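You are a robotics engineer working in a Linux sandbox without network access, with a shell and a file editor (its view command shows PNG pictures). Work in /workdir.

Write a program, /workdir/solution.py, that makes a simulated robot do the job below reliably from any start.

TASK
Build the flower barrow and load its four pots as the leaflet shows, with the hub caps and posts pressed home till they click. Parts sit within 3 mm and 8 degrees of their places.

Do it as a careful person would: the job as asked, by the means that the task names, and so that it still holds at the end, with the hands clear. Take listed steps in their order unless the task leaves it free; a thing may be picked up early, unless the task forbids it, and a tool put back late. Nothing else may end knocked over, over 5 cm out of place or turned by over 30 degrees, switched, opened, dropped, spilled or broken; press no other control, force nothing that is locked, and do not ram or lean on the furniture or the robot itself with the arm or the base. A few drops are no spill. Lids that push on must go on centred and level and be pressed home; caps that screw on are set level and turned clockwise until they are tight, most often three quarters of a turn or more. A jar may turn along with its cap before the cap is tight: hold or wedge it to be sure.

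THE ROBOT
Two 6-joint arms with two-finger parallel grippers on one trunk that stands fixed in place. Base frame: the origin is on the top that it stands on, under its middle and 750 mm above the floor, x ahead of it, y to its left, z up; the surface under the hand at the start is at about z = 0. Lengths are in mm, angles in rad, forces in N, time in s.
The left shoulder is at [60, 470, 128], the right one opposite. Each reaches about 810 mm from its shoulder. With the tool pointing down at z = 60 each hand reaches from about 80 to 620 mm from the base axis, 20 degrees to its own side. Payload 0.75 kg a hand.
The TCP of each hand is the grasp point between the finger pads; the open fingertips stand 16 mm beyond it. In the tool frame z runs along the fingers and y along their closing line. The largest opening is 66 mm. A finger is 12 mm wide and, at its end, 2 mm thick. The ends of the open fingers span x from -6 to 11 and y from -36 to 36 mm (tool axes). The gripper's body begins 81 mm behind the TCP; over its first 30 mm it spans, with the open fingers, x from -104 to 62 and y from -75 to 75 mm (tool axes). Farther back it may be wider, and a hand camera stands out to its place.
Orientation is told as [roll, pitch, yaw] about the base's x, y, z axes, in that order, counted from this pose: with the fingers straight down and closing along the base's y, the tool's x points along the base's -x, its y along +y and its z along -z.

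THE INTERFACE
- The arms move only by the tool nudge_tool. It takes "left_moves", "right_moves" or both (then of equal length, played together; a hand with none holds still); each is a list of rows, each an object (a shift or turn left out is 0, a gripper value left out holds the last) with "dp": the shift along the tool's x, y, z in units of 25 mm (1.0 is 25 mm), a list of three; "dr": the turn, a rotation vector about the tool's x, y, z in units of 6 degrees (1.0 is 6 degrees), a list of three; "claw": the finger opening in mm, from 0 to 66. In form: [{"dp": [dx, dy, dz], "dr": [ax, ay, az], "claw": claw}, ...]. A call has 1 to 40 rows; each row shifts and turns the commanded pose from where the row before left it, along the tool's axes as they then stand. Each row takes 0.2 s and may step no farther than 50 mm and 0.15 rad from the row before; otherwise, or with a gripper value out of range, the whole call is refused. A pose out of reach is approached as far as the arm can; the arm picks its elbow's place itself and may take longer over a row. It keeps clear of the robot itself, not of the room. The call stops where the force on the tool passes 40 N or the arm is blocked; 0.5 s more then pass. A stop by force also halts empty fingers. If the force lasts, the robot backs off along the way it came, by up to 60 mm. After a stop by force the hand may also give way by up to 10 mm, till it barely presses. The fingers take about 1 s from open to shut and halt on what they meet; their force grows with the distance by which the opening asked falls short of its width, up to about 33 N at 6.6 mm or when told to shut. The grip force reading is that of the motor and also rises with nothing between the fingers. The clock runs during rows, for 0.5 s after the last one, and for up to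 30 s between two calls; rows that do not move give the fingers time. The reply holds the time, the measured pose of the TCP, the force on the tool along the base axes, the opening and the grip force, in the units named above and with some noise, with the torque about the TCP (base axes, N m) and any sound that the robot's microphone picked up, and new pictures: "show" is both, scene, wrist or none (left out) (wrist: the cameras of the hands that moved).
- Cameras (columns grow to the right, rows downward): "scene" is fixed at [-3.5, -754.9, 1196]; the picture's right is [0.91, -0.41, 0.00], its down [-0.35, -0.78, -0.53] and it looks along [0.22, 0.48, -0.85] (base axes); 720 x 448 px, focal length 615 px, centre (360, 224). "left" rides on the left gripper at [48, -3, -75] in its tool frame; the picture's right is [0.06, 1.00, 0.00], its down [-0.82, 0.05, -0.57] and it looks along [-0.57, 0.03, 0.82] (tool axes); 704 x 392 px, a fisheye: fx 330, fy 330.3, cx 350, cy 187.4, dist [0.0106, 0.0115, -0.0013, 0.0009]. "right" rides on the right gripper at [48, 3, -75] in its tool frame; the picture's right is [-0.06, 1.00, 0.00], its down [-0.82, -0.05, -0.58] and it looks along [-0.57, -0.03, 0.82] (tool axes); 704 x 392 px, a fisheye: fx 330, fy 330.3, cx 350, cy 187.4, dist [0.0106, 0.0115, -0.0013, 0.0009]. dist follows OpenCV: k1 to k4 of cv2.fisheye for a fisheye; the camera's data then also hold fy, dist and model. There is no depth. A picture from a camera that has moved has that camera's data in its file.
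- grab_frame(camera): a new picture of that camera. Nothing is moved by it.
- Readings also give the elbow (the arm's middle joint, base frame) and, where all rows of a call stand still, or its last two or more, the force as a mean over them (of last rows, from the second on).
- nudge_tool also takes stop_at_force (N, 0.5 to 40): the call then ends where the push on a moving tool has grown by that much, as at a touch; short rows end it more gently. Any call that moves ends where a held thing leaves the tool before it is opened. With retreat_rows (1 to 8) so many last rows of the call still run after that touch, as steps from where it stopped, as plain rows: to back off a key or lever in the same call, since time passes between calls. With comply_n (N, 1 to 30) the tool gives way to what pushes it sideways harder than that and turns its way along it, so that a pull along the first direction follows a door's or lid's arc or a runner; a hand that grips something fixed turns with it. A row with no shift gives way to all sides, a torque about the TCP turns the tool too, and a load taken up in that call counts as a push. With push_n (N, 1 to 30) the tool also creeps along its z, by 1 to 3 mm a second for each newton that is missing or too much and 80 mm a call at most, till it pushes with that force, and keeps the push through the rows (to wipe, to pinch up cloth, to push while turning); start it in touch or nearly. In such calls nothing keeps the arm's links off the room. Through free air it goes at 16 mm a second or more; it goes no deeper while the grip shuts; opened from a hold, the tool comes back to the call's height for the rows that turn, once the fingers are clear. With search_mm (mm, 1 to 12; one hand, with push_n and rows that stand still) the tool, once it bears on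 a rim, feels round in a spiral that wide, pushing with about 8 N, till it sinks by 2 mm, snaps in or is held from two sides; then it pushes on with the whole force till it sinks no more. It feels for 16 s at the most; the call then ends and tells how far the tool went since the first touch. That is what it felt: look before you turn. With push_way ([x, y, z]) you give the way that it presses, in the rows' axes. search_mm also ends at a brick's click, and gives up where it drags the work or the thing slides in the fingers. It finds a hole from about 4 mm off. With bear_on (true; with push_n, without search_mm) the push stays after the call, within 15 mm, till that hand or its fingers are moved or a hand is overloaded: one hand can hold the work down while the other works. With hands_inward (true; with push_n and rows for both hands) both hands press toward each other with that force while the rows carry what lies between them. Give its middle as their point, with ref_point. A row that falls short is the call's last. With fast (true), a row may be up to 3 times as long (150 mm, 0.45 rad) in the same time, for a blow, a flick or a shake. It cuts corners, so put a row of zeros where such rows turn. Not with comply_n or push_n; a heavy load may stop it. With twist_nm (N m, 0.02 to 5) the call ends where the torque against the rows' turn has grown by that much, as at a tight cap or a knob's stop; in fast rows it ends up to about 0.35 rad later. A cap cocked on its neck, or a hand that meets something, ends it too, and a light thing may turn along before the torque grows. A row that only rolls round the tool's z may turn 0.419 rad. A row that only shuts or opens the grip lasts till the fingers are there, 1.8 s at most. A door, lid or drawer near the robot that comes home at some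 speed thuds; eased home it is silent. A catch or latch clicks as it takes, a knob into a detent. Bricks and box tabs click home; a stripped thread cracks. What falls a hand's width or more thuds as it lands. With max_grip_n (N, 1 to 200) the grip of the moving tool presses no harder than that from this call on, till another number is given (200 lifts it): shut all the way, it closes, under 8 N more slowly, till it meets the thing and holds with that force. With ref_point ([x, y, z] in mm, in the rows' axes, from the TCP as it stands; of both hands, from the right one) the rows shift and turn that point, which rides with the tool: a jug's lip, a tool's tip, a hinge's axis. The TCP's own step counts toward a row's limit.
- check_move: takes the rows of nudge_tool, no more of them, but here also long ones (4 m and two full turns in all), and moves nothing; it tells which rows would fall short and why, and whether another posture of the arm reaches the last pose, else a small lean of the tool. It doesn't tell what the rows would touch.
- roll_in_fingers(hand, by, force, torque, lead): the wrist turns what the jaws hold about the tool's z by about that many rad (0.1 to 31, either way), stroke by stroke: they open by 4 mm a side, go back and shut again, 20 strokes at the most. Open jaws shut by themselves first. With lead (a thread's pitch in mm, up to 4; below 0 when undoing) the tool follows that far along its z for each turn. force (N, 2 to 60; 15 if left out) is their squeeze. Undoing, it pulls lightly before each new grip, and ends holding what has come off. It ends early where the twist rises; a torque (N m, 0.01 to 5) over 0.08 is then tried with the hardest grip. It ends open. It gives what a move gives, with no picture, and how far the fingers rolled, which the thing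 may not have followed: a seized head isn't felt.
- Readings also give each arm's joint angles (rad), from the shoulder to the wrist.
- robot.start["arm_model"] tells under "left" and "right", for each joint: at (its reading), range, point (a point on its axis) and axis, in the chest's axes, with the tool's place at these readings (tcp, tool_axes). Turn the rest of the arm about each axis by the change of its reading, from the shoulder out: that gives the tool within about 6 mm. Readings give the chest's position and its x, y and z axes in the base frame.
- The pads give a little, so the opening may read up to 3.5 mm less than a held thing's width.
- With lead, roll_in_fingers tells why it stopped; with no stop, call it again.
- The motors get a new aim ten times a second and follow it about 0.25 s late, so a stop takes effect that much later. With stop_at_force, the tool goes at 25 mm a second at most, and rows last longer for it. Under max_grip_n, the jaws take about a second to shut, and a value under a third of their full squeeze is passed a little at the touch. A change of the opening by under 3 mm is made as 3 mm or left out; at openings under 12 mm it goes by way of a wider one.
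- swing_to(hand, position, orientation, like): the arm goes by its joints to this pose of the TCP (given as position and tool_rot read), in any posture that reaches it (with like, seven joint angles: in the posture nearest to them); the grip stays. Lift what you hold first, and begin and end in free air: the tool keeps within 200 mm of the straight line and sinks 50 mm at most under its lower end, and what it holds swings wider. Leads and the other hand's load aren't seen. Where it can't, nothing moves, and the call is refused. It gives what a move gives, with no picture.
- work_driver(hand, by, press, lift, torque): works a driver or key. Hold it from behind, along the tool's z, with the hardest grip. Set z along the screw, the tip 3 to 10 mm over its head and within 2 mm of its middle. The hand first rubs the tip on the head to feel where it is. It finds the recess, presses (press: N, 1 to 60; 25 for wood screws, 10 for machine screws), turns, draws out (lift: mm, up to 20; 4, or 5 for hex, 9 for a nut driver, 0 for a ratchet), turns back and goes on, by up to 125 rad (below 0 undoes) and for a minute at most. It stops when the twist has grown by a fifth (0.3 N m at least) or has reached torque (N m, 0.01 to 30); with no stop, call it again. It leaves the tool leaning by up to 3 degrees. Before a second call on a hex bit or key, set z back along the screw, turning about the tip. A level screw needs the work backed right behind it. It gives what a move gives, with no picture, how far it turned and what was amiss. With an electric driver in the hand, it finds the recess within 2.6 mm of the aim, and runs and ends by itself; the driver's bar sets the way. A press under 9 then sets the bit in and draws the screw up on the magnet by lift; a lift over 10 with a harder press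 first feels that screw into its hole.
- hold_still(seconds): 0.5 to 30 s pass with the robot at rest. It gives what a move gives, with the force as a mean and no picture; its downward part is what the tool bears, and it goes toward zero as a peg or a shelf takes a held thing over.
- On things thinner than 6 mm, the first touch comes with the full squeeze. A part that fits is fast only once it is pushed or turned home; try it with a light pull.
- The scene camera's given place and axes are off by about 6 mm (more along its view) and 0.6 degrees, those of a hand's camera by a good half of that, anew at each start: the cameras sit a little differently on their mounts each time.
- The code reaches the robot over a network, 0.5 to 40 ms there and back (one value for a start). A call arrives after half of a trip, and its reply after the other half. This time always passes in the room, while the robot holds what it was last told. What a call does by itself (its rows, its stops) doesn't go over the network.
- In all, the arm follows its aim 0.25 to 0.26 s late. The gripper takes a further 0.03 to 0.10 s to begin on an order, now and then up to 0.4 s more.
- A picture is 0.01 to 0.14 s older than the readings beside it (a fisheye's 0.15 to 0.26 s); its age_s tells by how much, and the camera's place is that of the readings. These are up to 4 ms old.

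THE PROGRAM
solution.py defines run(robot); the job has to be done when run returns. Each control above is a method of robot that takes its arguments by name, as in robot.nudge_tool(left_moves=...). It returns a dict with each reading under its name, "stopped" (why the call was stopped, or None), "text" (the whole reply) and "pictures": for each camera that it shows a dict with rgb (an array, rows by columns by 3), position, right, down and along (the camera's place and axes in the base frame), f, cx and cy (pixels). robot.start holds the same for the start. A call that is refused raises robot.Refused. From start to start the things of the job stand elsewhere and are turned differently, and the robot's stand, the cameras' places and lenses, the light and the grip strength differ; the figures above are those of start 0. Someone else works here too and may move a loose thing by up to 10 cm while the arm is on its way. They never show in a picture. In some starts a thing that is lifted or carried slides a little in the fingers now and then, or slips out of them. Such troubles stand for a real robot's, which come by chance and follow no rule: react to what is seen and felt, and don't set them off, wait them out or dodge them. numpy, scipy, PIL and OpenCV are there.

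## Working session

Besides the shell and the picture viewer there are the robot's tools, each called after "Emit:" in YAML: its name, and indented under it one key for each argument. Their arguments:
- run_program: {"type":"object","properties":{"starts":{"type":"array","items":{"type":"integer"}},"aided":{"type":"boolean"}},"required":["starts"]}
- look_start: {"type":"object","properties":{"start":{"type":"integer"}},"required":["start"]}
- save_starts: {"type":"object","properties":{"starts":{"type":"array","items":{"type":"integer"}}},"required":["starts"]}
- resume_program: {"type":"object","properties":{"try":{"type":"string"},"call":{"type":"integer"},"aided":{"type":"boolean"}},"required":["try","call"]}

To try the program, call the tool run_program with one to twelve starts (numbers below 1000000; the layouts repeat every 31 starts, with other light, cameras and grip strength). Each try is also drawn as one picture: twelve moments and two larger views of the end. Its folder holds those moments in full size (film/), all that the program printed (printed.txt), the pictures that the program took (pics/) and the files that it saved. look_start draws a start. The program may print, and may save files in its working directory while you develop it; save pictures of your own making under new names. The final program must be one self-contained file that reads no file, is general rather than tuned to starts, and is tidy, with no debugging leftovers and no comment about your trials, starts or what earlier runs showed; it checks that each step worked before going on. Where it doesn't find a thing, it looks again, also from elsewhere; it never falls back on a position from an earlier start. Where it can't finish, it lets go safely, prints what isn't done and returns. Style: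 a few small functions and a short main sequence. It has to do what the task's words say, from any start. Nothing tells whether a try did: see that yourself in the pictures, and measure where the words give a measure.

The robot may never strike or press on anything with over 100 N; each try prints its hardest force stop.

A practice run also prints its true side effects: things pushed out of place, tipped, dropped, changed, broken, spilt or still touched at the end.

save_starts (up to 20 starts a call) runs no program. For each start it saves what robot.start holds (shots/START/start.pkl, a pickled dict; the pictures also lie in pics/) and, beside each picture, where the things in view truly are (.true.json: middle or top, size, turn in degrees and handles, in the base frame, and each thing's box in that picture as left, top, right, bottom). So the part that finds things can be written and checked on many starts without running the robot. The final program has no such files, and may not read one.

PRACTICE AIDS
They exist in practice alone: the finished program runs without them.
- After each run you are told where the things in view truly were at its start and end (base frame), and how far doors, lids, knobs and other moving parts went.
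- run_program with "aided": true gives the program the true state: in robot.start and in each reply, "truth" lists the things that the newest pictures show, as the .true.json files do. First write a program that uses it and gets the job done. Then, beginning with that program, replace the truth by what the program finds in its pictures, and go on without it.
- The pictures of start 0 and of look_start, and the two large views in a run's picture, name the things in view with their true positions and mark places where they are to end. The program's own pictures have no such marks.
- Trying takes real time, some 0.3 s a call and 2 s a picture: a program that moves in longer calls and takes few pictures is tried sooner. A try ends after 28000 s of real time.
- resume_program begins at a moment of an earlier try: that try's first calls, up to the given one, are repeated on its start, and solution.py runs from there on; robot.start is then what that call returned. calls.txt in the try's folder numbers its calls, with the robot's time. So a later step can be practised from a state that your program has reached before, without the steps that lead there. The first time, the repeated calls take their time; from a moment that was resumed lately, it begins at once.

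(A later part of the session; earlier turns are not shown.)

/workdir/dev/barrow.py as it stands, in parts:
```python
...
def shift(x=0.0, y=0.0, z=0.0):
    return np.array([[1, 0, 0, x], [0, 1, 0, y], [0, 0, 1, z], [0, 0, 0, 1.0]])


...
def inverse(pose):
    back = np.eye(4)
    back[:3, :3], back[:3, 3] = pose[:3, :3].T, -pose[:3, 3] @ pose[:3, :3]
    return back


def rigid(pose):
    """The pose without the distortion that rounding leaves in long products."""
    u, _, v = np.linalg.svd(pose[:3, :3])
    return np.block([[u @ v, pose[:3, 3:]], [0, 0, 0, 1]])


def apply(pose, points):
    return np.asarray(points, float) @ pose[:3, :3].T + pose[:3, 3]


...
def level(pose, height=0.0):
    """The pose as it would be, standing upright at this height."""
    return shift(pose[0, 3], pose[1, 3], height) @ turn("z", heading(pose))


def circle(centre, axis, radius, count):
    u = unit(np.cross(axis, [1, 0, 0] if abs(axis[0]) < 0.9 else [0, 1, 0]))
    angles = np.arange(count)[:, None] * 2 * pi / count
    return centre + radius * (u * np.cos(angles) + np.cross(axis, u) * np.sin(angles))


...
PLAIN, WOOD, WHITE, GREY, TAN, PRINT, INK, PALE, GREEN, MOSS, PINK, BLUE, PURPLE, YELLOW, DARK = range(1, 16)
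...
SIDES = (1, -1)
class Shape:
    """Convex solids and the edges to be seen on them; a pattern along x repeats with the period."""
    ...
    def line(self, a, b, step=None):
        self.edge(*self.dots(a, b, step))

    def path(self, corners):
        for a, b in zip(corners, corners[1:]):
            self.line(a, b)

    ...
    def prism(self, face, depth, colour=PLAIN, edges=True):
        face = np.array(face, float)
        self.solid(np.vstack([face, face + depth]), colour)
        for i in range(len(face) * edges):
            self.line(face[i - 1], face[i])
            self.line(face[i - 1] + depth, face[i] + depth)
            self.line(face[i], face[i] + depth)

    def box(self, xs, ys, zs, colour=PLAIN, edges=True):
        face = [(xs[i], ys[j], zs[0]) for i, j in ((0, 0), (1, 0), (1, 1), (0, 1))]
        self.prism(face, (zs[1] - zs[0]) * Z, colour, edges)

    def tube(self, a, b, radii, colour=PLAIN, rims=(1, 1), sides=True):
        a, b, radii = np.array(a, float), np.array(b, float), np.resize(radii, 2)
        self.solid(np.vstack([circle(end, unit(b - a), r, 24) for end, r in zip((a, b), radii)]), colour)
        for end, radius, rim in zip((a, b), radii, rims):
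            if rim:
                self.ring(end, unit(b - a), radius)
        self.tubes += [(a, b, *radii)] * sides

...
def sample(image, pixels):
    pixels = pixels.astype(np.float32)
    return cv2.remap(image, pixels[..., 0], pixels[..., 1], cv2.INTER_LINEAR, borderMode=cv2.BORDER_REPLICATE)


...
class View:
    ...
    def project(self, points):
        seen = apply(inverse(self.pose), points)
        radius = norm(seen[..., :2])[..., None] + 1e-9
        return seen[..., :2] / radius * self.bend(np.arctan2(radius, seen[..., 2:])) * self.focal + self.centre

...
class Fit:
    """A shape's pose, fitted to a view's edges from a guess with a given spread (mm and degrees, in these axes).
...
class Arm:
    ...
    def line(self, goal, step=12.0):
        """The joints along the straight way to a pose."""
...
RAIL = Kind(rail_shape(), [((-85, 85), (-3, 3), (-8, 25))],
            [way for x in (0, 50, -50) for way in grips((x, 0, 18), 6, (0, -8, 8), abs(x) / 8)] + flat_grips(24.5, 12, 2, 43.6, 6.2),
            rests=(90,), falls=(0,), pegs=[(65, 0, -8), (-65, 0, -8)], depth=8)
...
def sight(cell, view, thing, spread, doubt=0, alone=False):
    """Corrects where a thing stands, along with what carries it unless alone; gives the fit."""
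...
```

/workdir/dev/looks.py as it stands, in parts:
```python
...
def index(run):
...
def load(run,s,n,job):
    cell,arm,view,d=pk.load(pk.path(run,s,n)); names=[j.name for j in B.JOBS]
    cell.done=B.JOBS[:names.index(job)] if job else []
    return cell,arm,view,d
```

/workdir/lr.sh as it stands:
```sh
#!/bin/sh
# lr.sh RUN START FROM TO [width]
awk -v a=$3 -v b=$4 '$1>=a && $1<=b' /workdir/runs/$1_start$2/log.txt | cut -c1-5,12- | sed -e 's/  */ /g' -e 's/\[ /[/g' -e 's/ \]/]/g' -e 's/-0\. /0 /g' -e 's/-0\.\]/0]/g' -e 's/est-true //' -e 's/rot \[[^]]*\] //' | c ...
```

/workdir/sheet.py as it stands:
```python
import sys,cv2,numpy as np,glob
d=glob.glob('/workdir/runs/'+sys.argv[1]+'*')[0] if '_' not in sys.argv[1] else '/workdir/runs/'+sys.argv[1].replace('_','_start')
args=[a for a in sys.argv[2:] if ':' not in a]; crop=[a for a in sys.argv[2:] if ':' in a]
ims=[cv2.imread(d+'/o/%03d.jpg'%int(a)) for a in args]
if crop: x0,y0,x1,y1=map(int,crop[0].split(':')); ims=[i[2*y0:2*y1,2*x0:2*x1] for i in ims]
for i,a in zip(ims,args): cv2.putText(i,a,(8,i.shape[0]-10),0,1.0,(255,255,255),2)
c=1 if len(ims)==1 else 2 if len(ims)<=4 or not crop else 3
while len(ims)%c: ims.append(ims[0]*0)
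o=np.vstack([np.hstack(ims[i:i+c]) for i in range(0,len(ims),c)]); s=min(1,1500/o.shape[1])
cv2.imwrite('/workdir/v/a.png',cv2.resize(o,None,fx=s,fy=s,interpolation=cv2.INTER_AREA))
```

```bash
cd /workdir; grep -E "JOB|TROUBLE" runs/029_start216/log.txt | cut -c1-120 | sed 's/  */ /g' | head -50;  ./lr.sh 029 216 486 530 150 | grep -v -E "relax|claw|look_at" | head -90
```

```text
 77 227.6 === JOB wheel 1 real 283s cpu 24s
 116 300.0 === JOB wheel 2 real 355s cpu 26s
 161 400.3 === JOB cap 1 real 470s cpu 27s
 288 615.5 TROUBLE the cap 1 didn't go in
 299 640.6 === JOB cap 1 real 793s cpu 30s
 349 751.5 === JOB cap 2 real 898s cpu 33s
 391 847.9 === JOB white pot real 1009s cpu 35s
 416 888.5 === JOB blue pot real 1051s cpu 36s
 440 935.0 === JOB yellow pot real 1104s cpu 37s
 467 976.6 === JOB purple pot real 1150s cpu 38s
 493 1017.3 === JOB rail 1 real 1192s cpu 39s
 497 1028.8 TROUBLE the rail 1 isn't where it was
 526 1107.7 === JOB rail 1 real 1264s cpu 48s
 529 1128.5 TROUBLE the rail 1 isn't where it was
 547 1170.2 === JOB rail 1 real 1316s cpu 60s
 547 1170.2 TROUBLE no hand can get at the rail 1
 556 1194.4 === JOB rail 1 real 1331s cpu 61s
 556 1194.4 TROUBLE no hand can get at the rail 1
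 575 1248.5 === JOB rail 1 real 1409s cpu 68s
 577 1263.9 TROUBLE the rail 1 isn't where it was
 595 1302.7 === JOB rail 1 real 1570s cpu 83s
 597 1319.8 TROUBLE the rail 1 isn't where it was
 627 1402.5 === JOB rail 1 real 1676s cpu 105s
 630 1422.2 TROUBLE the rail 1 isn't where it was
 648 1463.1 === JOB rail 1 real 1721s cpu 116s
 651 1484.5 TROUBLE the rail 1 isn't where it was
 670 1537.4 === JOB rail 1 real 1781s cpu 128s
 670 1537.4 TROUBLE no hand can get at the rail 1
 748 1768.5 TROUBLE the rail 1 can't be found
 761 1798.9 === JOB rail 2 real 1960s cpu 161s
 796 1866.3 === JOB post 1 real 2010s cpu 165s
 834 1941.1 === JOB post 2 real 2084s cpu 166s
 861 1985.5 === JOB awning real 2117s cpu 167s
 907 2069.1 === JOB sign real 2193s cpu 169s
 486 PUSH r 4 moved [0 -0.1 0.] F [1.6 0.8 6.1]
 486 offsets [0.3 -1.1 -0.2] mateF [-0.2 1.1 -1.1]
 486 look
 487 LOOK #103 right
 487 sight_load purple pot q 0.96 n 81 moved [0. 0 0 -0.1 -0.1 0] [[0.6 0.1 0.2] yaw 4.9 tilt 0.2/1]
 487 search body q 0.79 n 120 moved [-0.1 0.2 0 0.1 0.1 -0.3] [[-0.6 0.9 0.1] yaw -0.0 tilt 0.8/0]
 487 -> look None offsets [0.4 -0.9 -0.1]
 487 -> push_home None offsets [0.4 -0.9 -0.1]
 488 withdraw right 47.4
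 490 move r 5 to [297.2 -36. 97.8] err [-0.3 -0.2 1.5] F [-0.2 0.4 -2.] w 47.2 
 491 move r 4 to [296.3 -37. 139.3] err [-0.9 -1.1 1.6] F [0.9 0. -1.6] w 47.2 
 492 home right
 493 LOOK #104 right
 493 search body q 0.81 n 159 moved [0.4 0. 0. -0.2 -0.3 -0.2] [[-0.4 0.9 0.2] yaw -0.3 tilt 0.8/0]
 493 search purple pot q 0.88 n 91 moved [0.3 0.7 -1.2 0.3 -0.2 0] [[0 0.5 -0.5] yaw 4.7 tilt 0.7/0]
 493 -> home True offsets [0. 0. 0.]
 493 press_posts
 493 === JOB rail 1 real 1192s cpu 39s
 493 do_job rail 1
 494 move r 13 to [246.5 -420. 279.] err [-2.5 -2.1 -0.4] F [3. 0.8 1.9] w 66.0 
 494 take_hold left rail 1 [-3.5 0. 29.] 6
 496 move l 9 to [231.4 303.8 103.] err [0.3 -0.3 0.8] F [1. -0.7 2.1] w 65.6 
 497 LOOK #105 left
 497 search block q 0.93 n 66 moved [-9.9 2.3 0.2 -0.2 0. -1.6] [[-1.6 2.2 0.2] yaw -0.2 tilt 0.2/0]
 497 search rail 1 q 0.18 n 40 moved [-2.1 0.6 0. 0 0 0.6] [[-47.1 3.7 0.7] yaw 0.5 tilt 0.2/0]
 497 TROUBLE the rail 1 isn't where it was
 497 recover
 500 move l 2 to [232. 304. 153.6] err [-1.3 0.9 -1.2] F [0.2 0.5 -1.9] w 65.6 
 503 move l 9 to [246.5 420. 279.] err [-0.2 1.2 0.6] F [-0.1 -0.7 -3.7] w 65.6 
 503 survey body,block,rail 1
 504 move l 8 to [189.6 258.9 296.8] err [0.1 0.9 -0.9] F [-1.1 0.9 -2.4] w 65.6 
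 505 LOOK #106 left
 505 find body
 505 search body q 0.73 n 332 moved [-1.2 0.3 0. 0. 0. 0.4] [[-1.4 1.7 0.2] yaw 0.2 tilt 0.8/0]
 505 -> found [227. -10.7 0.] [[-1.4 1.7 0.2] yaw 0.2 tilt 0.8/0]
 505 find block
 505 search block q 0.71 n 129 moved [1.5 0.5 0 0. 0. -0.1] [[-1.2 0.7 0.2] yaw -0.2 tilt 0.2/0]
 505 detect block q 0.88 [306.4 292.9 0] on [[-3.6 0.9 0] yaw -0.0 tilt 0.0/0]
 506 move l 10 to [167.7 213.2 176.8] err [-1.7 -1.5 0.3] F [0.6 -1.2 1.1] w 65.6 
 507 LOOK #107 left
 507 detect block q 0.91 [308.3 293.6 0] on [[-1.7 1.6 0] yaw 0.1 tilt 0.0/0]
 507 examine block
 508 move l 5 to [161.4 286.2 125.4] err [-0.6 -0.9 0.6] F [0.7 -2.7 0.1] w 65.6 
 509 LOOK #108 left
 510 move l 33 to [349. 408.8 137.6] err [-1.3 0.2 0.8] F [0.7 -0.2 1.7] w 65.6 
 511 LOOK #109 left
 512 move r 19 to [291.4 148.1 119.8] err [-1.6 2.9 3.1] F [-1.7 -3.2 0.1] w 66.0 
 513 LOOK #110 right
 514 move r 3 to [289.9 146.7 125.4] err [0 -0.5 -7.2] F [3. 6.4 0.3] w 66.0 
 515 LOOK #111 right
 515 -> examined q 0.94 [310. 293.5 -0.1] 298/0.94/t0 298/0.94/t0 last 272/0.91/t0
 515 -> found [310. 293.5 -0.1] 
 515 find rail 1
 515 search rail 1 q 0.15 n 41 moved [0. 0.1 0.7 -0.1 -1.5 0.5] [[-45. 4.2 0.8] yaw 0.7 tilt 1.5/0]
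 515 detect rail 1 q 0.61 [184.4 296.6 3.] on [[-2.8 -4.1 0] yaw -0.2 tilt 90.0/91]
 516 move l 12 to [205.5 280.7 161.5] err [-0.2 -0.1 0.2] F [1.9 -2.7 1.2] w 65.6 
 517 LOOK #112 left
 517 detect rail 1 q 0.54 [185.5 301.4 3.] on [[-1.7 0.7 0.] yaw -0.1 tilt 90.0/91]
 517 examine rail 1
 519 move l 43 to [64.4 296.3 131.6] err [-1.7 -0.8 0.9] F [-1. -1.6 0.5] w 65.6 
 520 LOOK #113 left
 521 move r 9 to [130.2 192.5 105.3] err [-1.7 0.2 -2.2] F [-0.3 -5.5 -0.6] w 66.0 
 522 LOOK #114 right
 523 move r 8 to [172.1 185.5 99.9] err [-2.5 0.5 -2.1] F [1.3 7.9 1.1] w 66.0 
 524 LOOK #115 right
 525 move r 17 to [201.3 228.4 89.1] err [-0.5 -0.8 -0.6] F [-1.6 -5.7 0.3] w 66.0 
 526 LOOK #116 right
 526 search rail 1 q 0.53 n 296 moved [-0.1 1. 2.7 3.6 -0.1 0.] [[-2.9 0.9 0.5] yaw 0.1 tilt 93.6/91]
 526 search rail 1 q 0.55 n 260 moved [-0.1 0.7 0.4 5.1 0.1 -0.5] [[-0.6 1.1 0.] yaw 0.4 tilt 95.1/91]
 526 search rail 1 q 0.60 n 257 moved [6.2 5.3 0.9 2. -0.7 1.4] [[-0.5 -5.1 5.] yaw -0.5 tilt 92.1/91]
 526 search rail 1 q 0.49 n 265 moved [1.7 2.8 0.7 -4.3 -0.1 1.9] [[-0.7 -0.7 3.4] yaw 0.2 tilt 85.7/91]
 526 -> examined q 0.53 [187. 301.8 3.] [[-0.2 1.1 0.] yaw 0.2 tilt 90.0/91] 35/0.53/t90 30/0.52/t90 -126/0.41/t89 -215/0.38/t0 last 51/0.55/t92
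 526 -> found [187. 301.8 3.] [[-0.2 1.1 0.] yaw 0.2 tilt 90.0/91]
 526 === JOB rail 1 real 1264s cpu 48s
 526 do_job rail 1
 526 make_way rail 1
 526 carry rail 1
 526 hand_over rail 1
 527 move r 21 to [246.5 -420. 279.] err [-0.6 -0.2 3.4] F [1.1 1.5 1.6] w 66.0 
 527 take_hold left rail 1 [-36.2 12.5 12.] 24.5
 528 move l 24 to [171.3 342.1 74.3] err [-0.8 0.9 -0.9] F [-1.9 1.7 0.] w 65.6 
 529 LOOK #117 left
 529 search rail 1 q 0.46 n 241 moved [0.1 0 1.5 0. -0.3 0.] [[-1.7 0.9 0.] yaw -0.1 tilt 90.0/91]
 529 TROUBLE the rail 1 isn't where it was
 529 recover
```

```bash
cd /workdir; python sheet.py 029_216 105 106 112 117; ./lr.sh 029 216 530 700 150 | grep -E "rail 1|TROUBLE|set_free|make_" | grep -v -E "search rail 1 .*tilt [0-9.]+/91\]$^" | head -70
```

```text
 535 survey body,rail 1
 537 find rail 1
 537 search rail 1 q 0.70 n 226 moved [0.5 0. 2.3 0 -0.7 0] [[-2.4 0.5 0.] yaw -0.5 tilt 90.0/91]
 537 detect rail 1 q 0.66 [184.7 302.4 3.] on [[-2.5 1.7 0.] yaw -0.4 tilt 90.0/91]
 537 look_at rail 1
 539 detect rail 1 q 0.42 [183.7 308. 3.] on [[-3.5 7.2 0] yaw -0.0 tilt 90.0/91]
 539 examine rail 1
 539 look_at rail 1
 541 look_at rail 1
 543 look_at rail 1
 545 look_at rail 1
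 547 search rail 1 q 0.71 n 395 moved [2.3 -12. -12.3 13.7 0.2 0.] [[10.2 6.6 -14.] yaw 0.0 tilt 103.7/91]
 547 search rail 1 q 0.61 n 332 moved [-1.2 -1.8 -2.4 7.3 -2.6 3.5] [[-0.2 9.7 -2.9] yaw -3.0 tilt 97.4/91]
 547 search rail 1 q 0.68 n 332 moved [-6.4 -6.5 -4.7 6.8 -1. 2.1] [[1.7 14.8 -7.5] yaw -1.2 tilt 96.9/91]
 547 search rail 1 q 0.61 n 308 moved [2.7 -4.7 -2.7 6.9 -0.3 0.8] [[0.5 5.5 -5.7] yaw -0.5 tilt 96.9/91]
 547 === JOB rail 1 real 1316s cpu 60s
 547 do_job rail 1
 547 make_way rail 1
 547 set_free rail 1
 547 TROUBLE no hand can get at the rail 1
 553 survey body,rail 1
 556 find rail 1
 556 search rail 1 q 0.78 n 220 moved [-0.8 0.1 0.5 0.1 2.1 -0.3] [[-2.3 9.8 -1.7] yaw 0.4 tilt 97.2/91]
 556 === JOB rail 1 real 1331s cpu 61s
 556 do_job rail 1
 556 make_way rail 1
 556 set_free rail 1
 556 TROUBLE no hand can get at the rail 1
 562 survey body,rail 1
 564 find rail 1
 564 search rail 1 q 0.58 n 216 moved [0.5 0 -0.1 -0.1 -1.1 0.1] [[-2.2 9.4 -1.7] yaw -0.7 tilt 97.2/91]
 564 detect rail 1 q 0.53 [161.3 300.3 3.] on [[-9.6 1. 0.] yaw -0.0 tilt 90.0/91]
 564 look_at rail 1
 566 detect rail 1 q 0.38 [186.7 303.1 3.] on [[-0.5 2.4 0.] yaw -0.0 tilt 90.0/91]
 566 examine rail 1
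 566 look_at rail 1
 568 look_at rail 1
 570 look_at rail 1
 572 look_at rail 1
 575 search rail 1 q 0.49 n 266 moved [-0.6 2.3 0.8 3.6 -1.8 2.9] [[-2.4 2.3 1.8] yaw -2.1 tilt 93.6/91]
 575 search rail 1 q 0.61 n 293 moved [-12.2 4.1 4. 4.1 -4.8 5.9] [[-6.6 14.1 3.5] yaw -5.3 tilt 94.3/91]
 575 search rail 1 q 0.59 n 266 moved [3.3 3. -1.2 0.6 0.5 1.2] [[0 -1.7 2.9] yaw 0.3 tilt 90.6/91]
 575 search rail 1 q 0.60 n 285 moved [0.1 -0.6 0.4 -1.7 -0.2 -0.3] [[-2. 1.5 -0.4] yaw -0.5 tilt 88.3/91]
 575 === JOB rail 1 real 1409s cpu 68s
 575 do_job rail 1
 575 make_way rail 1
 575 carry rail 1
 575 hand_over rail 1
 575 take_hold left rail 1 [-2.7 13. 12.] 24.5
 577 search rail 1 q 0.45 n 200 moved [0.2 0. 0.2 0. 0.1 0.] [[-1.7 1.3 0.] yaw -0.1 tilt 90.0/91]
 577 TROUBLE the rail 1 isn't where it was
 583 survey body,rail 1
 585 find rail 1
 585 search rail 1 q 0.64 n 193 moved [0.6 0. 0.4 0. 0. 0] [[-2. 0.9 0.] yaw -0.2 tilt 90.0/91]
 585 detect rail 1 q 0.64 [184.9 301.7 3.] on [[-2.2 1.1 0.] yaw -0.3 tilt 90.0/91]
 585 look_at rail 1
 587 detect rail 1 q 0.45 [185.6 302.1 3.] on [[-1.6 1.4 0] yaw -0.0 tilt 90.0/91]
 587 examine rail 1
 587 look_at rail 1
 589 look_at rail 1
 591 look_at rail 1
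 593 look_at rail 1
 595 search rail 1 q 0.53 n 304 moved [0. 1.3 1.2 3. -0.1 0.1] [[-3.2 1.1 0.9] yaw -0.2 tilt 93.0/91]
 595 search rail 1 q 0.59 n 327 moved [0.1 0.5 0.7 1.5 0.3 0] [[-2.7 1. 0.3] yaw 0.2 tilt 91.5/91]
 595 search rail 1 q 0.47 n 239 moved [-0.3 0.5 -0.6 8.1 0.4 -0.9] [[-1.3 1.5 -0.6] yaw 0.4 tilt 98.1/91]
 595 search rail 1 q 0.56 n 280 moved [-0.2 1.1 0.4 1.2 0.1 -0.4] [[-2.5 1.3 1.] yaw 0.1 tilt 91.2/91]
 595 === JOB rail 1 real 1570s cpu 83s
 595 do_job rail 1
 595 make_way rail 1
 595 carry rail 1
```

View /workdir/v/a.png

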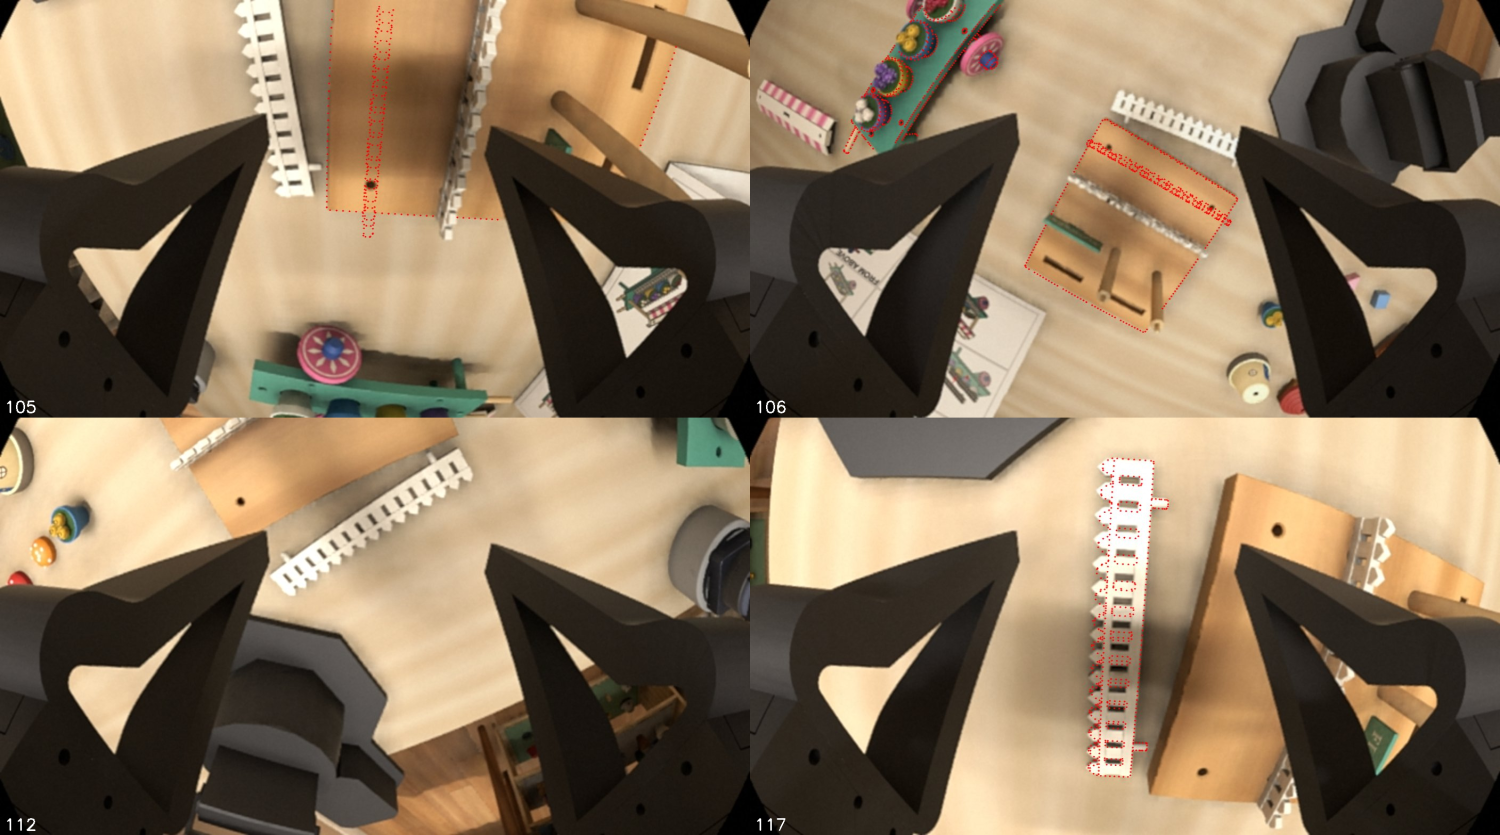

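```bash
cd /workdir; grep -A22 "^def rail_shape" src/b_shapes.py; cat sheet.py | head -40; cat src/c_vision.py | sed -n 60,149p
```

```text
def rail_shape():
    pitch = 12.46
    s = Shape(2.5, pitch)
    s.box((-85, 85), (-3, 3), (0, 5), WHITE, edges=False)
    s.box((-85, 85), (-3, 3), (15.3, 18.4), WHITE, edges=False)
    top = np.array([(-4.1, 0, 18.4), (-4.1, 0, 20.3), (0, 0, 24.5), (4.1, 0, 20.3), (4.1, 0, 18.4)])
    window = np.array([(4.1, 0, 5), (4.1, 0, 15.3), (pitch - 4.1, 0, 15.3), (pitch - 4.1, 0, 5), (4.1, 0, 5)])
    for x in (np.arange(14) - 6.5) * pitch:
        s.prism(np.vstack([top[1:4], top[::4] - 13.4 * Z]) + (x, -2.5, 0), 5 * Y, WHITE, edges=False)
        for corner in top[1:4] + x * X:
            s.line(corner - 2.5 * Y, corner + 2.5 * Y)
        for k, outline in product(SIDES, [top] + [window] * bool(x < 80)):
            s.path(outline + (x, 2.5 * k, 0))
    for k in SIDES:
        s.path([(85, 3 * k, 0), (-85, 3 * k, 0), (-85, 3 * k, 18.4), (85, 3 * k, 18.4), (85, 3 * k, 0)])
        s.line((85 * k, -3, 0), (85 * k, 3, 0))
        s.tube((65 * k, 0, -8), (65 * k, 0, 0), 2.2, rims=(1, 0))
    return s


def post_shape(girth=1.0):
    s = Shape(2.5)
    s.tube(0 * Z, 105 * Z, 6 * girth, TAN)
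import sys,cv2,numpy as np,glob
d=glob.glob('/workdir/runs/'+sys.argv[1]+'*')[0] if '_' not in sys.argv[1] else '/workdir/runs/'+sys.argv[1].replace('_','_start')
args=[a for a in sys.argv[2:] if ':' not in a]; crop=[a for a in sys.argv[2:] if ':' in a]
ims=[cv2.imread(d+'/o/%03d.jpg'%int(a)) for a in args]
if crop: x0,y0,x1,y1=map(int,crop[0].split(':')); ims=[i[2*y0:2*y1,2*x0:2*x1] for i in ims]
for i,a in zip(ims,args): cv2.putText(i,a,(8,i.shape[0]-10),0,1.0,(255,255,255),2)
c=1 if len(ims)==1 else 2 if len(ims)<=4 or not crop else 3
while len(ims)%c: ims.append(ims[0]*0)
o=np.vstack([np.hstack(ims[i:i+c]) for i in range(0,len(ims),c)]); s=min(1,1500/o.shape[1])
cv2.imwrite('/workdir/v/a.png',cv2.resize(o,None,fx=s,fy=s,interpolation=cv2.INTER_AREA))
            angle = angle * radius / self.bend(angle)
        return np.concatenate([flat / radius * np.sin(angle), np.cos(angle)], -1) @ self.pose[:3, :3].T

    def shows(self, pixels, margin=4):
        inside = (pixels > margin) & (pixels < np.array(self.rgb.shape[1::-1]) - margin)
        return inside.all(-1) & (norm(pixels - self.centre) < 339 - margin)


class Edges:
    """The edge points of a shape that a view should show, and the colours on either side of them."""

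    def __init__(self, view, shape, pose, cover):
        self.view, eye = view, apply(inverse(pose), view.pose[:3, 3])
        points, tangents = shape.outline(eye)
        pixels, depth = view.project(apply(pose, points)), norm(points - eye)
        along = view.project(apply(pose, points + tangents / 2)) - pixels
        keep = np.flatnonzero(view.shows(pixels) & (norm(along) * depth / view.focal[0] > 0.12))
        rays = unit(points[keep] - eye)
        keep = keep[(shape.cast(eye, rays, -0.25)[0] > depth[keep] - 0.5)
                    & (cover.cast(view.pose[:3, 3], rays @ pose[:3, :3].T, 0.8)[0] > depth[keep] - 1.5)]
        patches = np.c_[pixels[keep] // 3, (np.arctan2(*along[keep].T) + 0.5) % pi // 0.8]
        keep = keep[np.unique(patches, axis=0, return_index=True)[1]]
        self.points, self.along = points[keep], unit(along[keep])
        self.across = self.along[:, ::-1] * [1, -1]
        beside = [shape.cast(eye, view.rays(pixels[keep] + k * self.across) @ pose[:3, :3])[1] for k in (-1.8, 1.8, -3.8, 3.8)]
        self.sides = np.where(np.equal(beside[:2], beside[2:]), beside[:2], PLAIN)

    def pixels(self, pose):
        return self.view.project(apply(pose, self.points))

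    def match(self, pose, reach):
        """Where the picture has an edge within reach of each point, and how well that suits."""
        steps, pixels = np.arange(-reach - 3, reach + 4.0), self.pixels(pose)
        lines = pixels[:, None] + steps[:, None] * self.across[:, None]
        profile = sum(sample(self.view.rgb, lines + k * self.along[:, None]) for k in (-1.2, 0, 1.2)) / 3
        rise = norm(profile[:, 2:] - profile[:, :-2])
        inner, light = rise[:, 2:-2], (profile[:, 2:-4] + profile[:, 4:-2]).mean(2) / 2
        score = np.tanh(inner / (light + 25) / 0.3) * ((inner >= rise[:, 1:-3]) & (inner > rise[:, 3:-1]) & (inner > 5))
        for colour in set(self.sides.flat) - set(range(GREEN)):
            tint, sides = sample(self.view.tints[colour], lines) / 255, (np.s_[:-6], np.s_[6:])
            shaded = np.maximum(tint, sample(self.view.tints[DARK], lines) / 350) if colour == BLUE else tint
            for i in (0, 1):
                mine = self.sides[i] == colour
                score[mine] *= shaded[mine, sides[i]] * (1 - 0.85 * tint[mine, sides[1 - i]] * (self.sides[1 - i][mine, None] == 0))
        best, rows = (score * np.exp(-0.5 * (steps[3:-3] / (0.6 * reach + 0.5)) ** 2)).argmax(1), np.arange(len(score))
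        a, b, c = (rise[rows, best + k] for k in (1, 2, 3))
        offset = steps[best + 3] + np.clip((a - c) / 2 / np.minimum(a - 2 * b + c, -1e-3), -0.6, 0.6)
        return pixels + offset[:, None] * self.across, score[rows, best] * (score[rows, best] > 0.08)


class Fit:
    """A shape's pose, fitted to a view's edges from a guess with a given spread (mm and degrees, in these axes).

    Of the edge points in view, count is how many were matched and quality their share; balance is the count beyond half.
    """

    def __init__(self, view, shape, guess, spread, cover, reaches, axes=np.eye(4)):
        guess, axes = rigid(guess), rigid(axes)
        self.pose, self.good, self.hidden = guess, False, True
        self.quality = self.count = self.merit = self.balance = 0
        prior = np.diag(1 / (np.array(spread) * ([1] * 3 + [pi / 180] * 3)) ** 2)

        def moved(six):
            return self.pose @ axes @ twist(six) @ inverse(axes)

        for stage, reach in enumerate(reaches):
            if stage % 2 == 0:
                edges = Edges(view, shape, self.pose, cover)
            if len(edges.points) < 8:
                return
            found, weights = edges.match(self.pose, reach)

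            def misfit(pose):
                return ((edges.pixels(pose) - found) * edges.across).sum(1)

            errors, sizes = misfit(self.pose), [0.05] * 3 + [5e-4] * 3
            slopes = np.column_stack([(misfit(moved(d)) - errors) / d.sum() for d in np.diag(sizes)])
            for narrowing in (2, 3.5, 5, 6.5):
                scale = max(0.5, reach / narrowing)
                trust = weights / (1 + (errors / scale) ** 2) ** 1.5
                trust /= max(0.6, scale) ** 2 * max(1, trust.sum() / 60)
                pull = slopes.T @ (trust * errors) + prior @ untwist(inverse(guess @ axes) @ self.pose @ axes)
                self.pose = moved(-np.linalg.solve(slopes.T @ (slopes * trust[:, None]) + prior, pull))
                errors = misfit(self.pose)
        matched = (abs(errors) < 1) & (weights > 0)
        self.quality, self.count = matched.mean(), matched.sum()
        self.good, self.hidden = self.quality >= 0.5 and self.count >= 14, len(matched) < 24
        self.merit, self.balance = self.quality ** 2 * self.count, self.count - len(matched) / 2
```

```bash
cd /workdir; ls runs/029_start216/o | head -5; ls runs/029_start216/pics | head -5; cat dev/looks.py; grep -h -E "rail" runs/029_start216/printed.txt | head -3 | cut -c1-300
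```

```text
001.jpg
001.pkl
002.jpg
002.pkl
003.jpg
000_left.json
000_left.png
000_right.json
000_right.png
000_scene.json
"""index of the saved looks of a run: (start, n, job index, context stack, arm)"""
import os; os.environ['OMP_NUM_THREADS']='1'; os.environ['OPENBLAS_NUM_THREADS']='1'
import glob,re,pk,barrow as B
def index(run):
    out=[]
    for d in sorted(glob.glob(f'/workdir/runs/{run}_start*')):
        s=d.split('start')[-1]; job=None; stack={}
        for l in open(d+'/log.txt'):
            m=re.match(r' *\d+ +[\d.]+ ( *)(.*)',l)
            if not m: continue
            depth,txt=len(m[1])//2,m[2]
            if txt.startswith('=== JOB'): job=txt[8:].split(' real')[0]
            elif txt.startswith('LOOK'): out.append((s,int(txt.split()[1][1:]),job,[stack.get(k,'') for k in range(depth)]))
            elif txt: stack[depth]=txt.split()[0]
    return out
def load(run,s,n,job):
    cell,arm,view,d=pk.load(pk.path(run,s,n)); names=[j.name for j in B.JOBS]
    cell.done=B.JOBS[:names.index(job)] if job else []
    return cell,arm,view,d
END | jobs 13 failed ['rail 1'] calls 935 looks 238 t 2130 real 2233 cpu 170
troubles ["288:cap 1 didn't go in", "497:rail 1 isn't where it was", "529:rail 1 isn't where it was", '547:and can get at the rail 1', '556:and can get at the rail 1', "577:rail 1 isn't where it was", "597:rail 1 isn't where it was", "630:rail 1 isn't where it was", "651:rail 1 isn't where it was", 
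```

```bash
cd /workdir/dev; cat > t44.py <<'E'
import looks,barrow as B,numpy as np,cv2,sys
from itertools import product
rows=[]
for n in 106,112,113,114,116,117:
    cell,arm,view,d=looks.load('029',216,n,'rail 1')
    t=[t for t in d['truth'] if 'rail' in t['name']] if 'truth' in d else None
    pose=B.shift(187.2,300.7,3)@B.level(B.rigid(cell['rail 1'].pose))[:,:] if 0 else None
    if n==106:
        c2,*_=looks.load('029',216,117,'rail 1'); P=c2['rail 1'].pose; print(P.round(2))
    x,z=np.meshgrid(np.arange(-100,100,0.15),np.arange(35,-15,-0.15))
    eye=B.apply(B.inverse(P),view.pose[:3,3])
    im=B.sample(view.rgb,view.project(B.apply(P,np.dstack([x,0*x+2.5*np.sign(eye[1]),z])))).clip(0,255).astype(np.uint8)[:,:,::-1].copy()
    for xx in (np.arange(14)-6.5)*12.46: cv2.line(im,(int((xx+100)/.15),0),(int((xx+100)/.15),40),(0,0,255),1)
    rows.append(im[::,:])
cv2.imwrite('/workdir/v/a.png',cv2.resize(np.vstack(rows),None,fx=.8,fy=.6))
E
python t44.py 2>&1 | tail -8
```

```text
[[  0.1  -0.   -1.  187. ]
 [ -1.   -0.   -0.1 301.8]
 [ -0.    1.   -0.    3. ]
 [  0.    0.    0.    1. ]]
```

View /workdir/v/a.png

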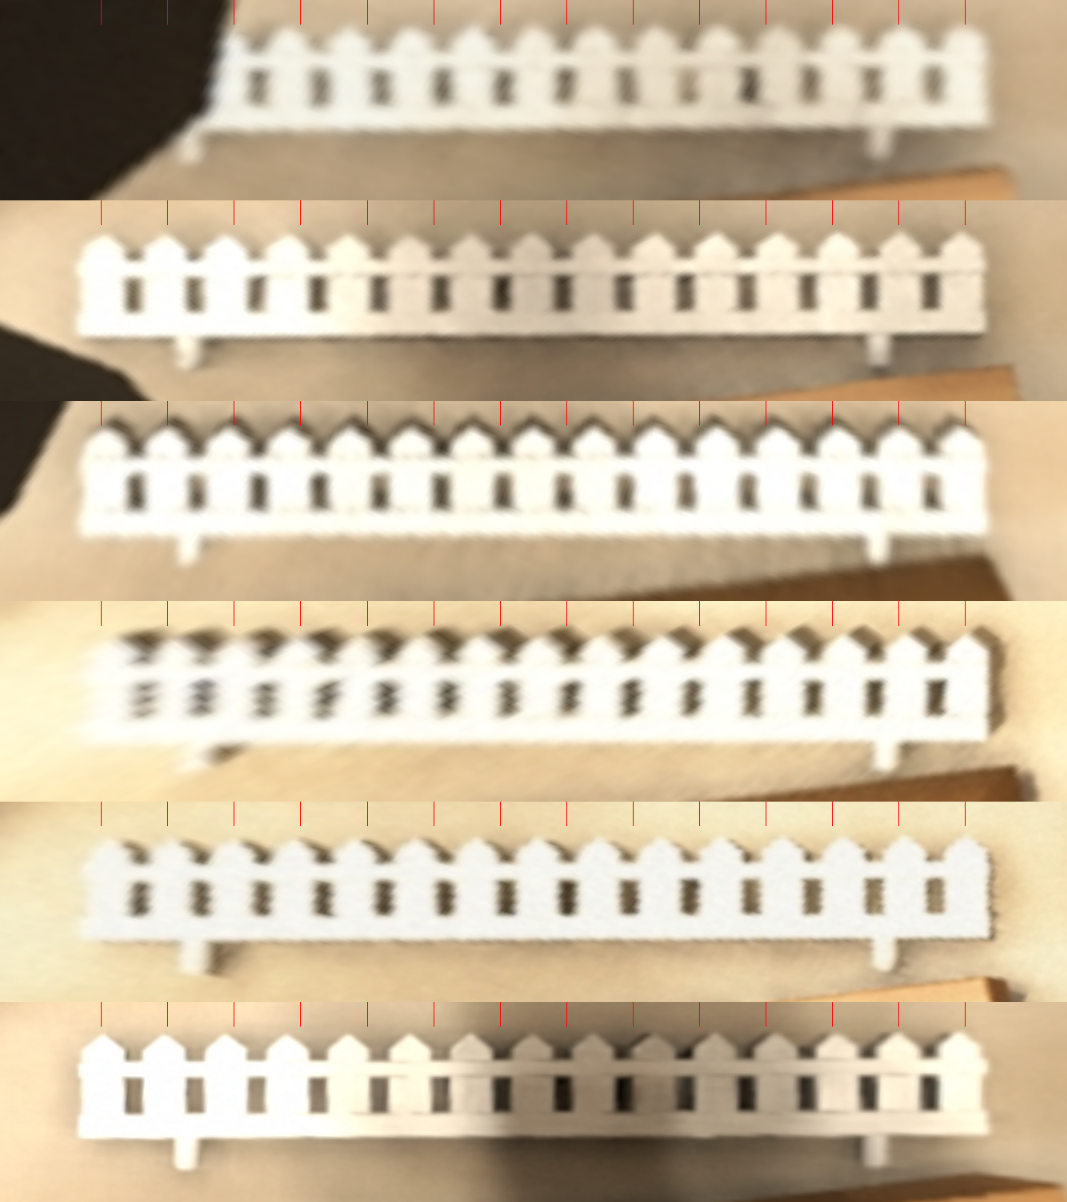

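```bash
cd /workdir/dev; cat > t45.py <<'E'
import looks,barrow as B,numpy as np,cv2,sys
rows=[];seen=set()
for run in '029','027':
  for s,n,job,stack in looks.index(run):
    if job in('rail 1','rail 2') and 'home' in stack and (s,job) not in seen and (run=='029' or job=='rail 1'):
        seen.add((s,job))
        cell,arm,view,d=looks.load(run,s,n,job); r=cell[job]
        B.sight(cell,view,cell['body'],B.LOOSE,10)
        P=cell['body'].pose@[j for j in B.JOBS if j.name==job][0].seat
        x,z=np.meshgrid(np.arange(-95,95,0.3),np.arange(29,-3,-0.4))
        eye=B.apply(B.inverse(P),view.pose[:3,3])
        im=B.sample(view.rgb,view.project(B.apply(P,np.dstack([x,0*x+2.5*np.sign(eye[1]),z])))).clip(0,255).astype(np.uint8)[:,:,::-1].copy()
        for xx in (np.arange(14)-6.5)*12.46: cv2.line(im,(int((xx+95)/.3),0),(int((xx+95)/.3),10),(0,0,255),1)
        cv2.putText(im,s+job[-2:],(0,75),0,.5,(255,0,0),2)
        rows.append(im)
rows=rows[:34]
if len(rows)%2: rows.append(rows[0]*0)
cv2.imwrite('/workdir/v/a.png',np.vstack([np.hstack(rows[i:i+2]) for i in range(0,len(rows),2)]))
E
python t45.py 2>&1 | tail -8
```

```text
(no output)
```

View /workdir/v/a.png

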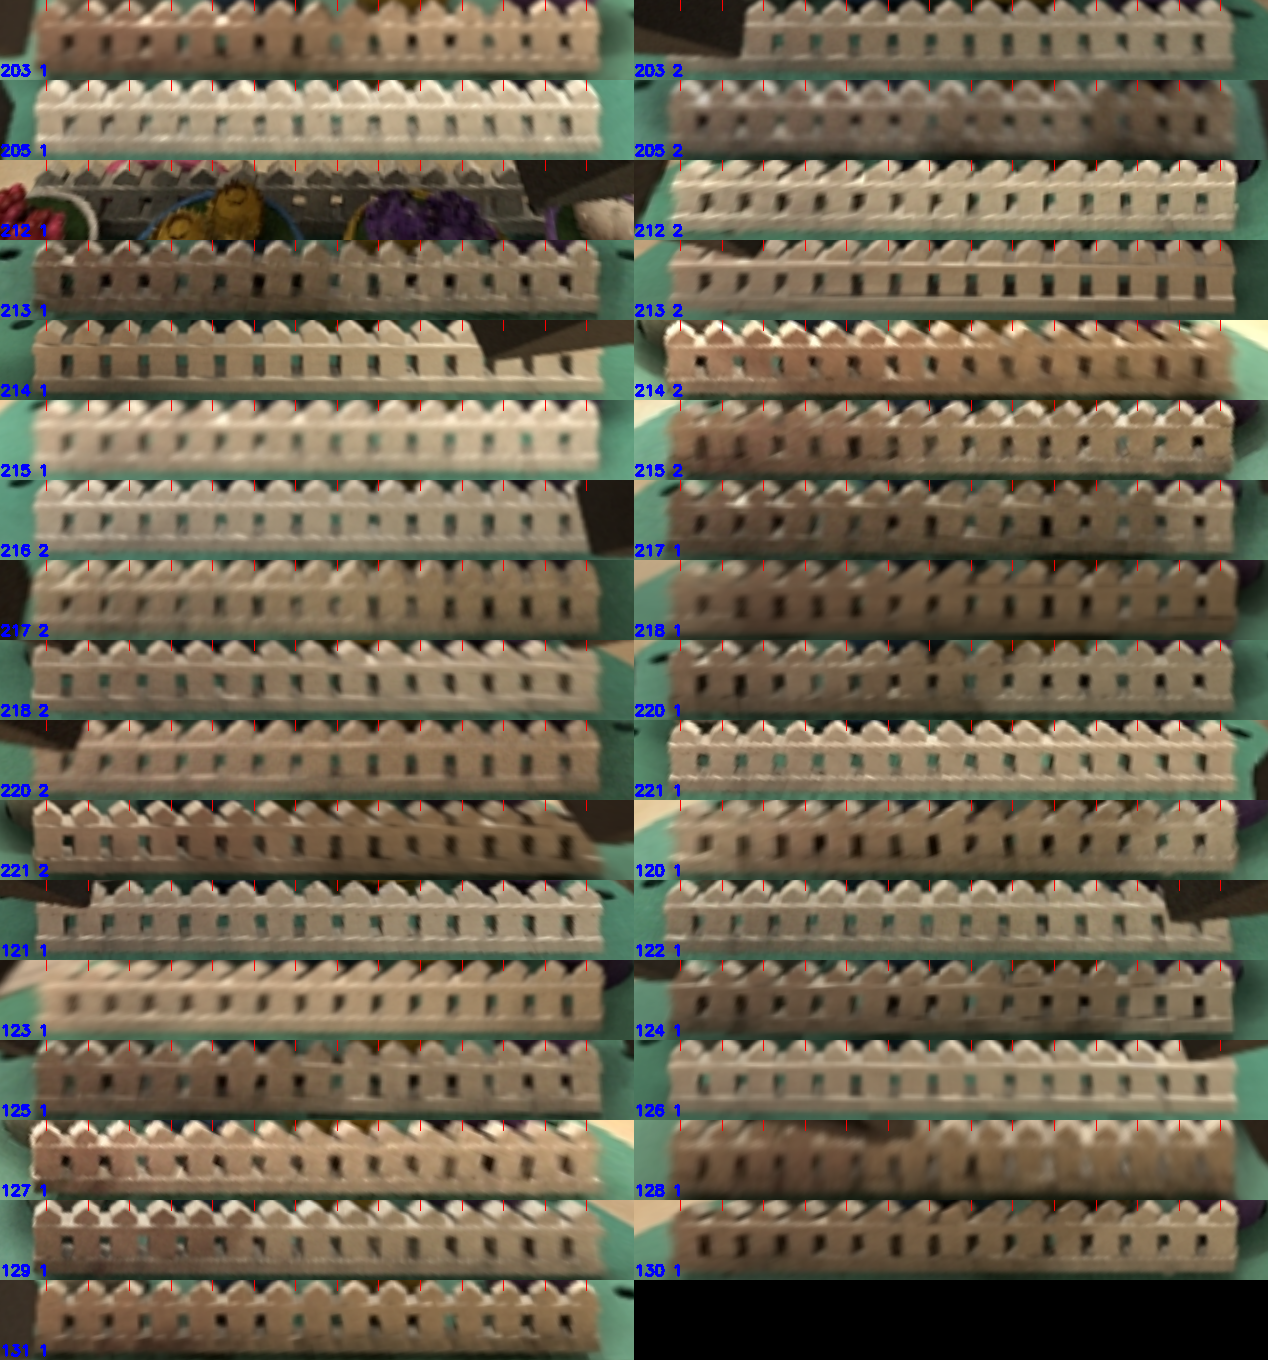

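```bash
cd /workdir/dev; cat > t46.py <<'E'
import looks,barrow as B,numpy as np,cv2,sys
from barrow import *
def mk(pitch=11.49,h=4.15,z0=5.8,z1=15.3,z2=19,z3=21.5,z4=25.3,L=85,n=15):
    s = Shape(2.5, pitch)
    s.box((-L, L), (-3, 3), (0, z0), WHITE, edges=False)
    s.box((-L, L), (-3, 3), (z1, z2), WHITE, edges=False)
    top = np.array([(-h, 0, z2), (-h, 0, z3), (0, 0, z4), (h, 0, z3), (h, 0, z2)])
    window = np.array([(h, 0, z0), (h, 0, z1), (pitch - h, 0, z1), (pitch - h, 0, z0), (h, 0, z0)])
    for x in (np.arange(n) - (n-1)/2) * pitch:
        s.prism(np.vstack([top[1:4], top[::4] - (z2-z0) * Z]) + (x, -2.5, 0), 5 * Y, WHITE, edges=False)
        for corner in top[1:4] + x * X:
            s.line(corner - 2.5 * Y, corner + 2.5 * Y)
        for k, outline in product(SIDES, [top] + [window] * bool(x < 78)):
            s.path(outline + (x, 2.5 * k, 0))
    for k in SIDES:
        s.path([(L, 3 * k, 0), (-L, 3 * k, 0), (-L, 3 * k, z2), (L, 3 * k, z2), (L, 3 * k, 0)])
        s.line((L * k, -3, 0), (L * k, 3, 0))
        s.tube((65 * k, 0, -8), (65 * k, 0, 0), 2.2, rims=(1, 0))
    return s
if __name__=='__main__':
    c2,*_=looks.load('029',216,117,'rail 1'); P=c2['rail 1'].pose
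    V=[]
    for n in 112,113,116,117:
        cell,arm,view,d=looks.load('029',216,n,'rail 1'); cover=cell.cover(view,[cell['rail 1']])
        f=Fit(view,mk(),P,(5,5,5,.5,.5,3),cover,(8,5,3,2)); V.append((view,cover,f.pose)); print(n,f.quality,Fit(view,RAIL.shape,P,(5,5,5,.5,.5,3),cover,(8,5,3,2)).quality)
    # mean profile of the rectified pictures
    x,z=np.meshgrid(np.arange(-95,95,0.1),np.arange(30,-11,-0.1)); ims=[]
    for view,cover,p in V:
        eye=apply(inverse(p),view.pose[:3,3]); im=sample(view.rgb,view.project(apply(p,np.dstack([x,0*x+2.5*np.sign(eye[1]),z]))))
        ims.append(im)
    out=[]
    for im in ims:
        cells=[im[:,int(round((95+k*11.49-11.49)*10)):][:,:230] for k in range(-5,6)]
        o=np.mean(cells,0); o=((o-o.min())/np.ptp(o)*255).astype(np.uint8)[:,:,::-1].copy(); o=cv2.resize(o,None,fx=1.6,fy=1.6)
        for zz in range(0,27,5): cv2.line(o,(0,int((30-zz)*16)),(25,int((30-zz)*16)),(0,0,255),1)
        s=mk()
        for q in s.points:
            if abs(q[0])<11.4 and q[1]>2: cv2.circle(o,(int((q[0]+11.49)*16),int((30-q[2])*16)),2,(255,0,0),-1)
        out.append(o)
    cv2.imwrite('/workdir/v/a.png',np.hstack(out))
E
python t46.py 2>&1 | tail -8
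```

```text
112 0.7984031936127745 0.5334608030592735
113 0.8357933579335793 0.5509838998211091
116 0.8236397748592871 0.47339449541284406
117 0.8070175438596491 0.5037453183520599
```

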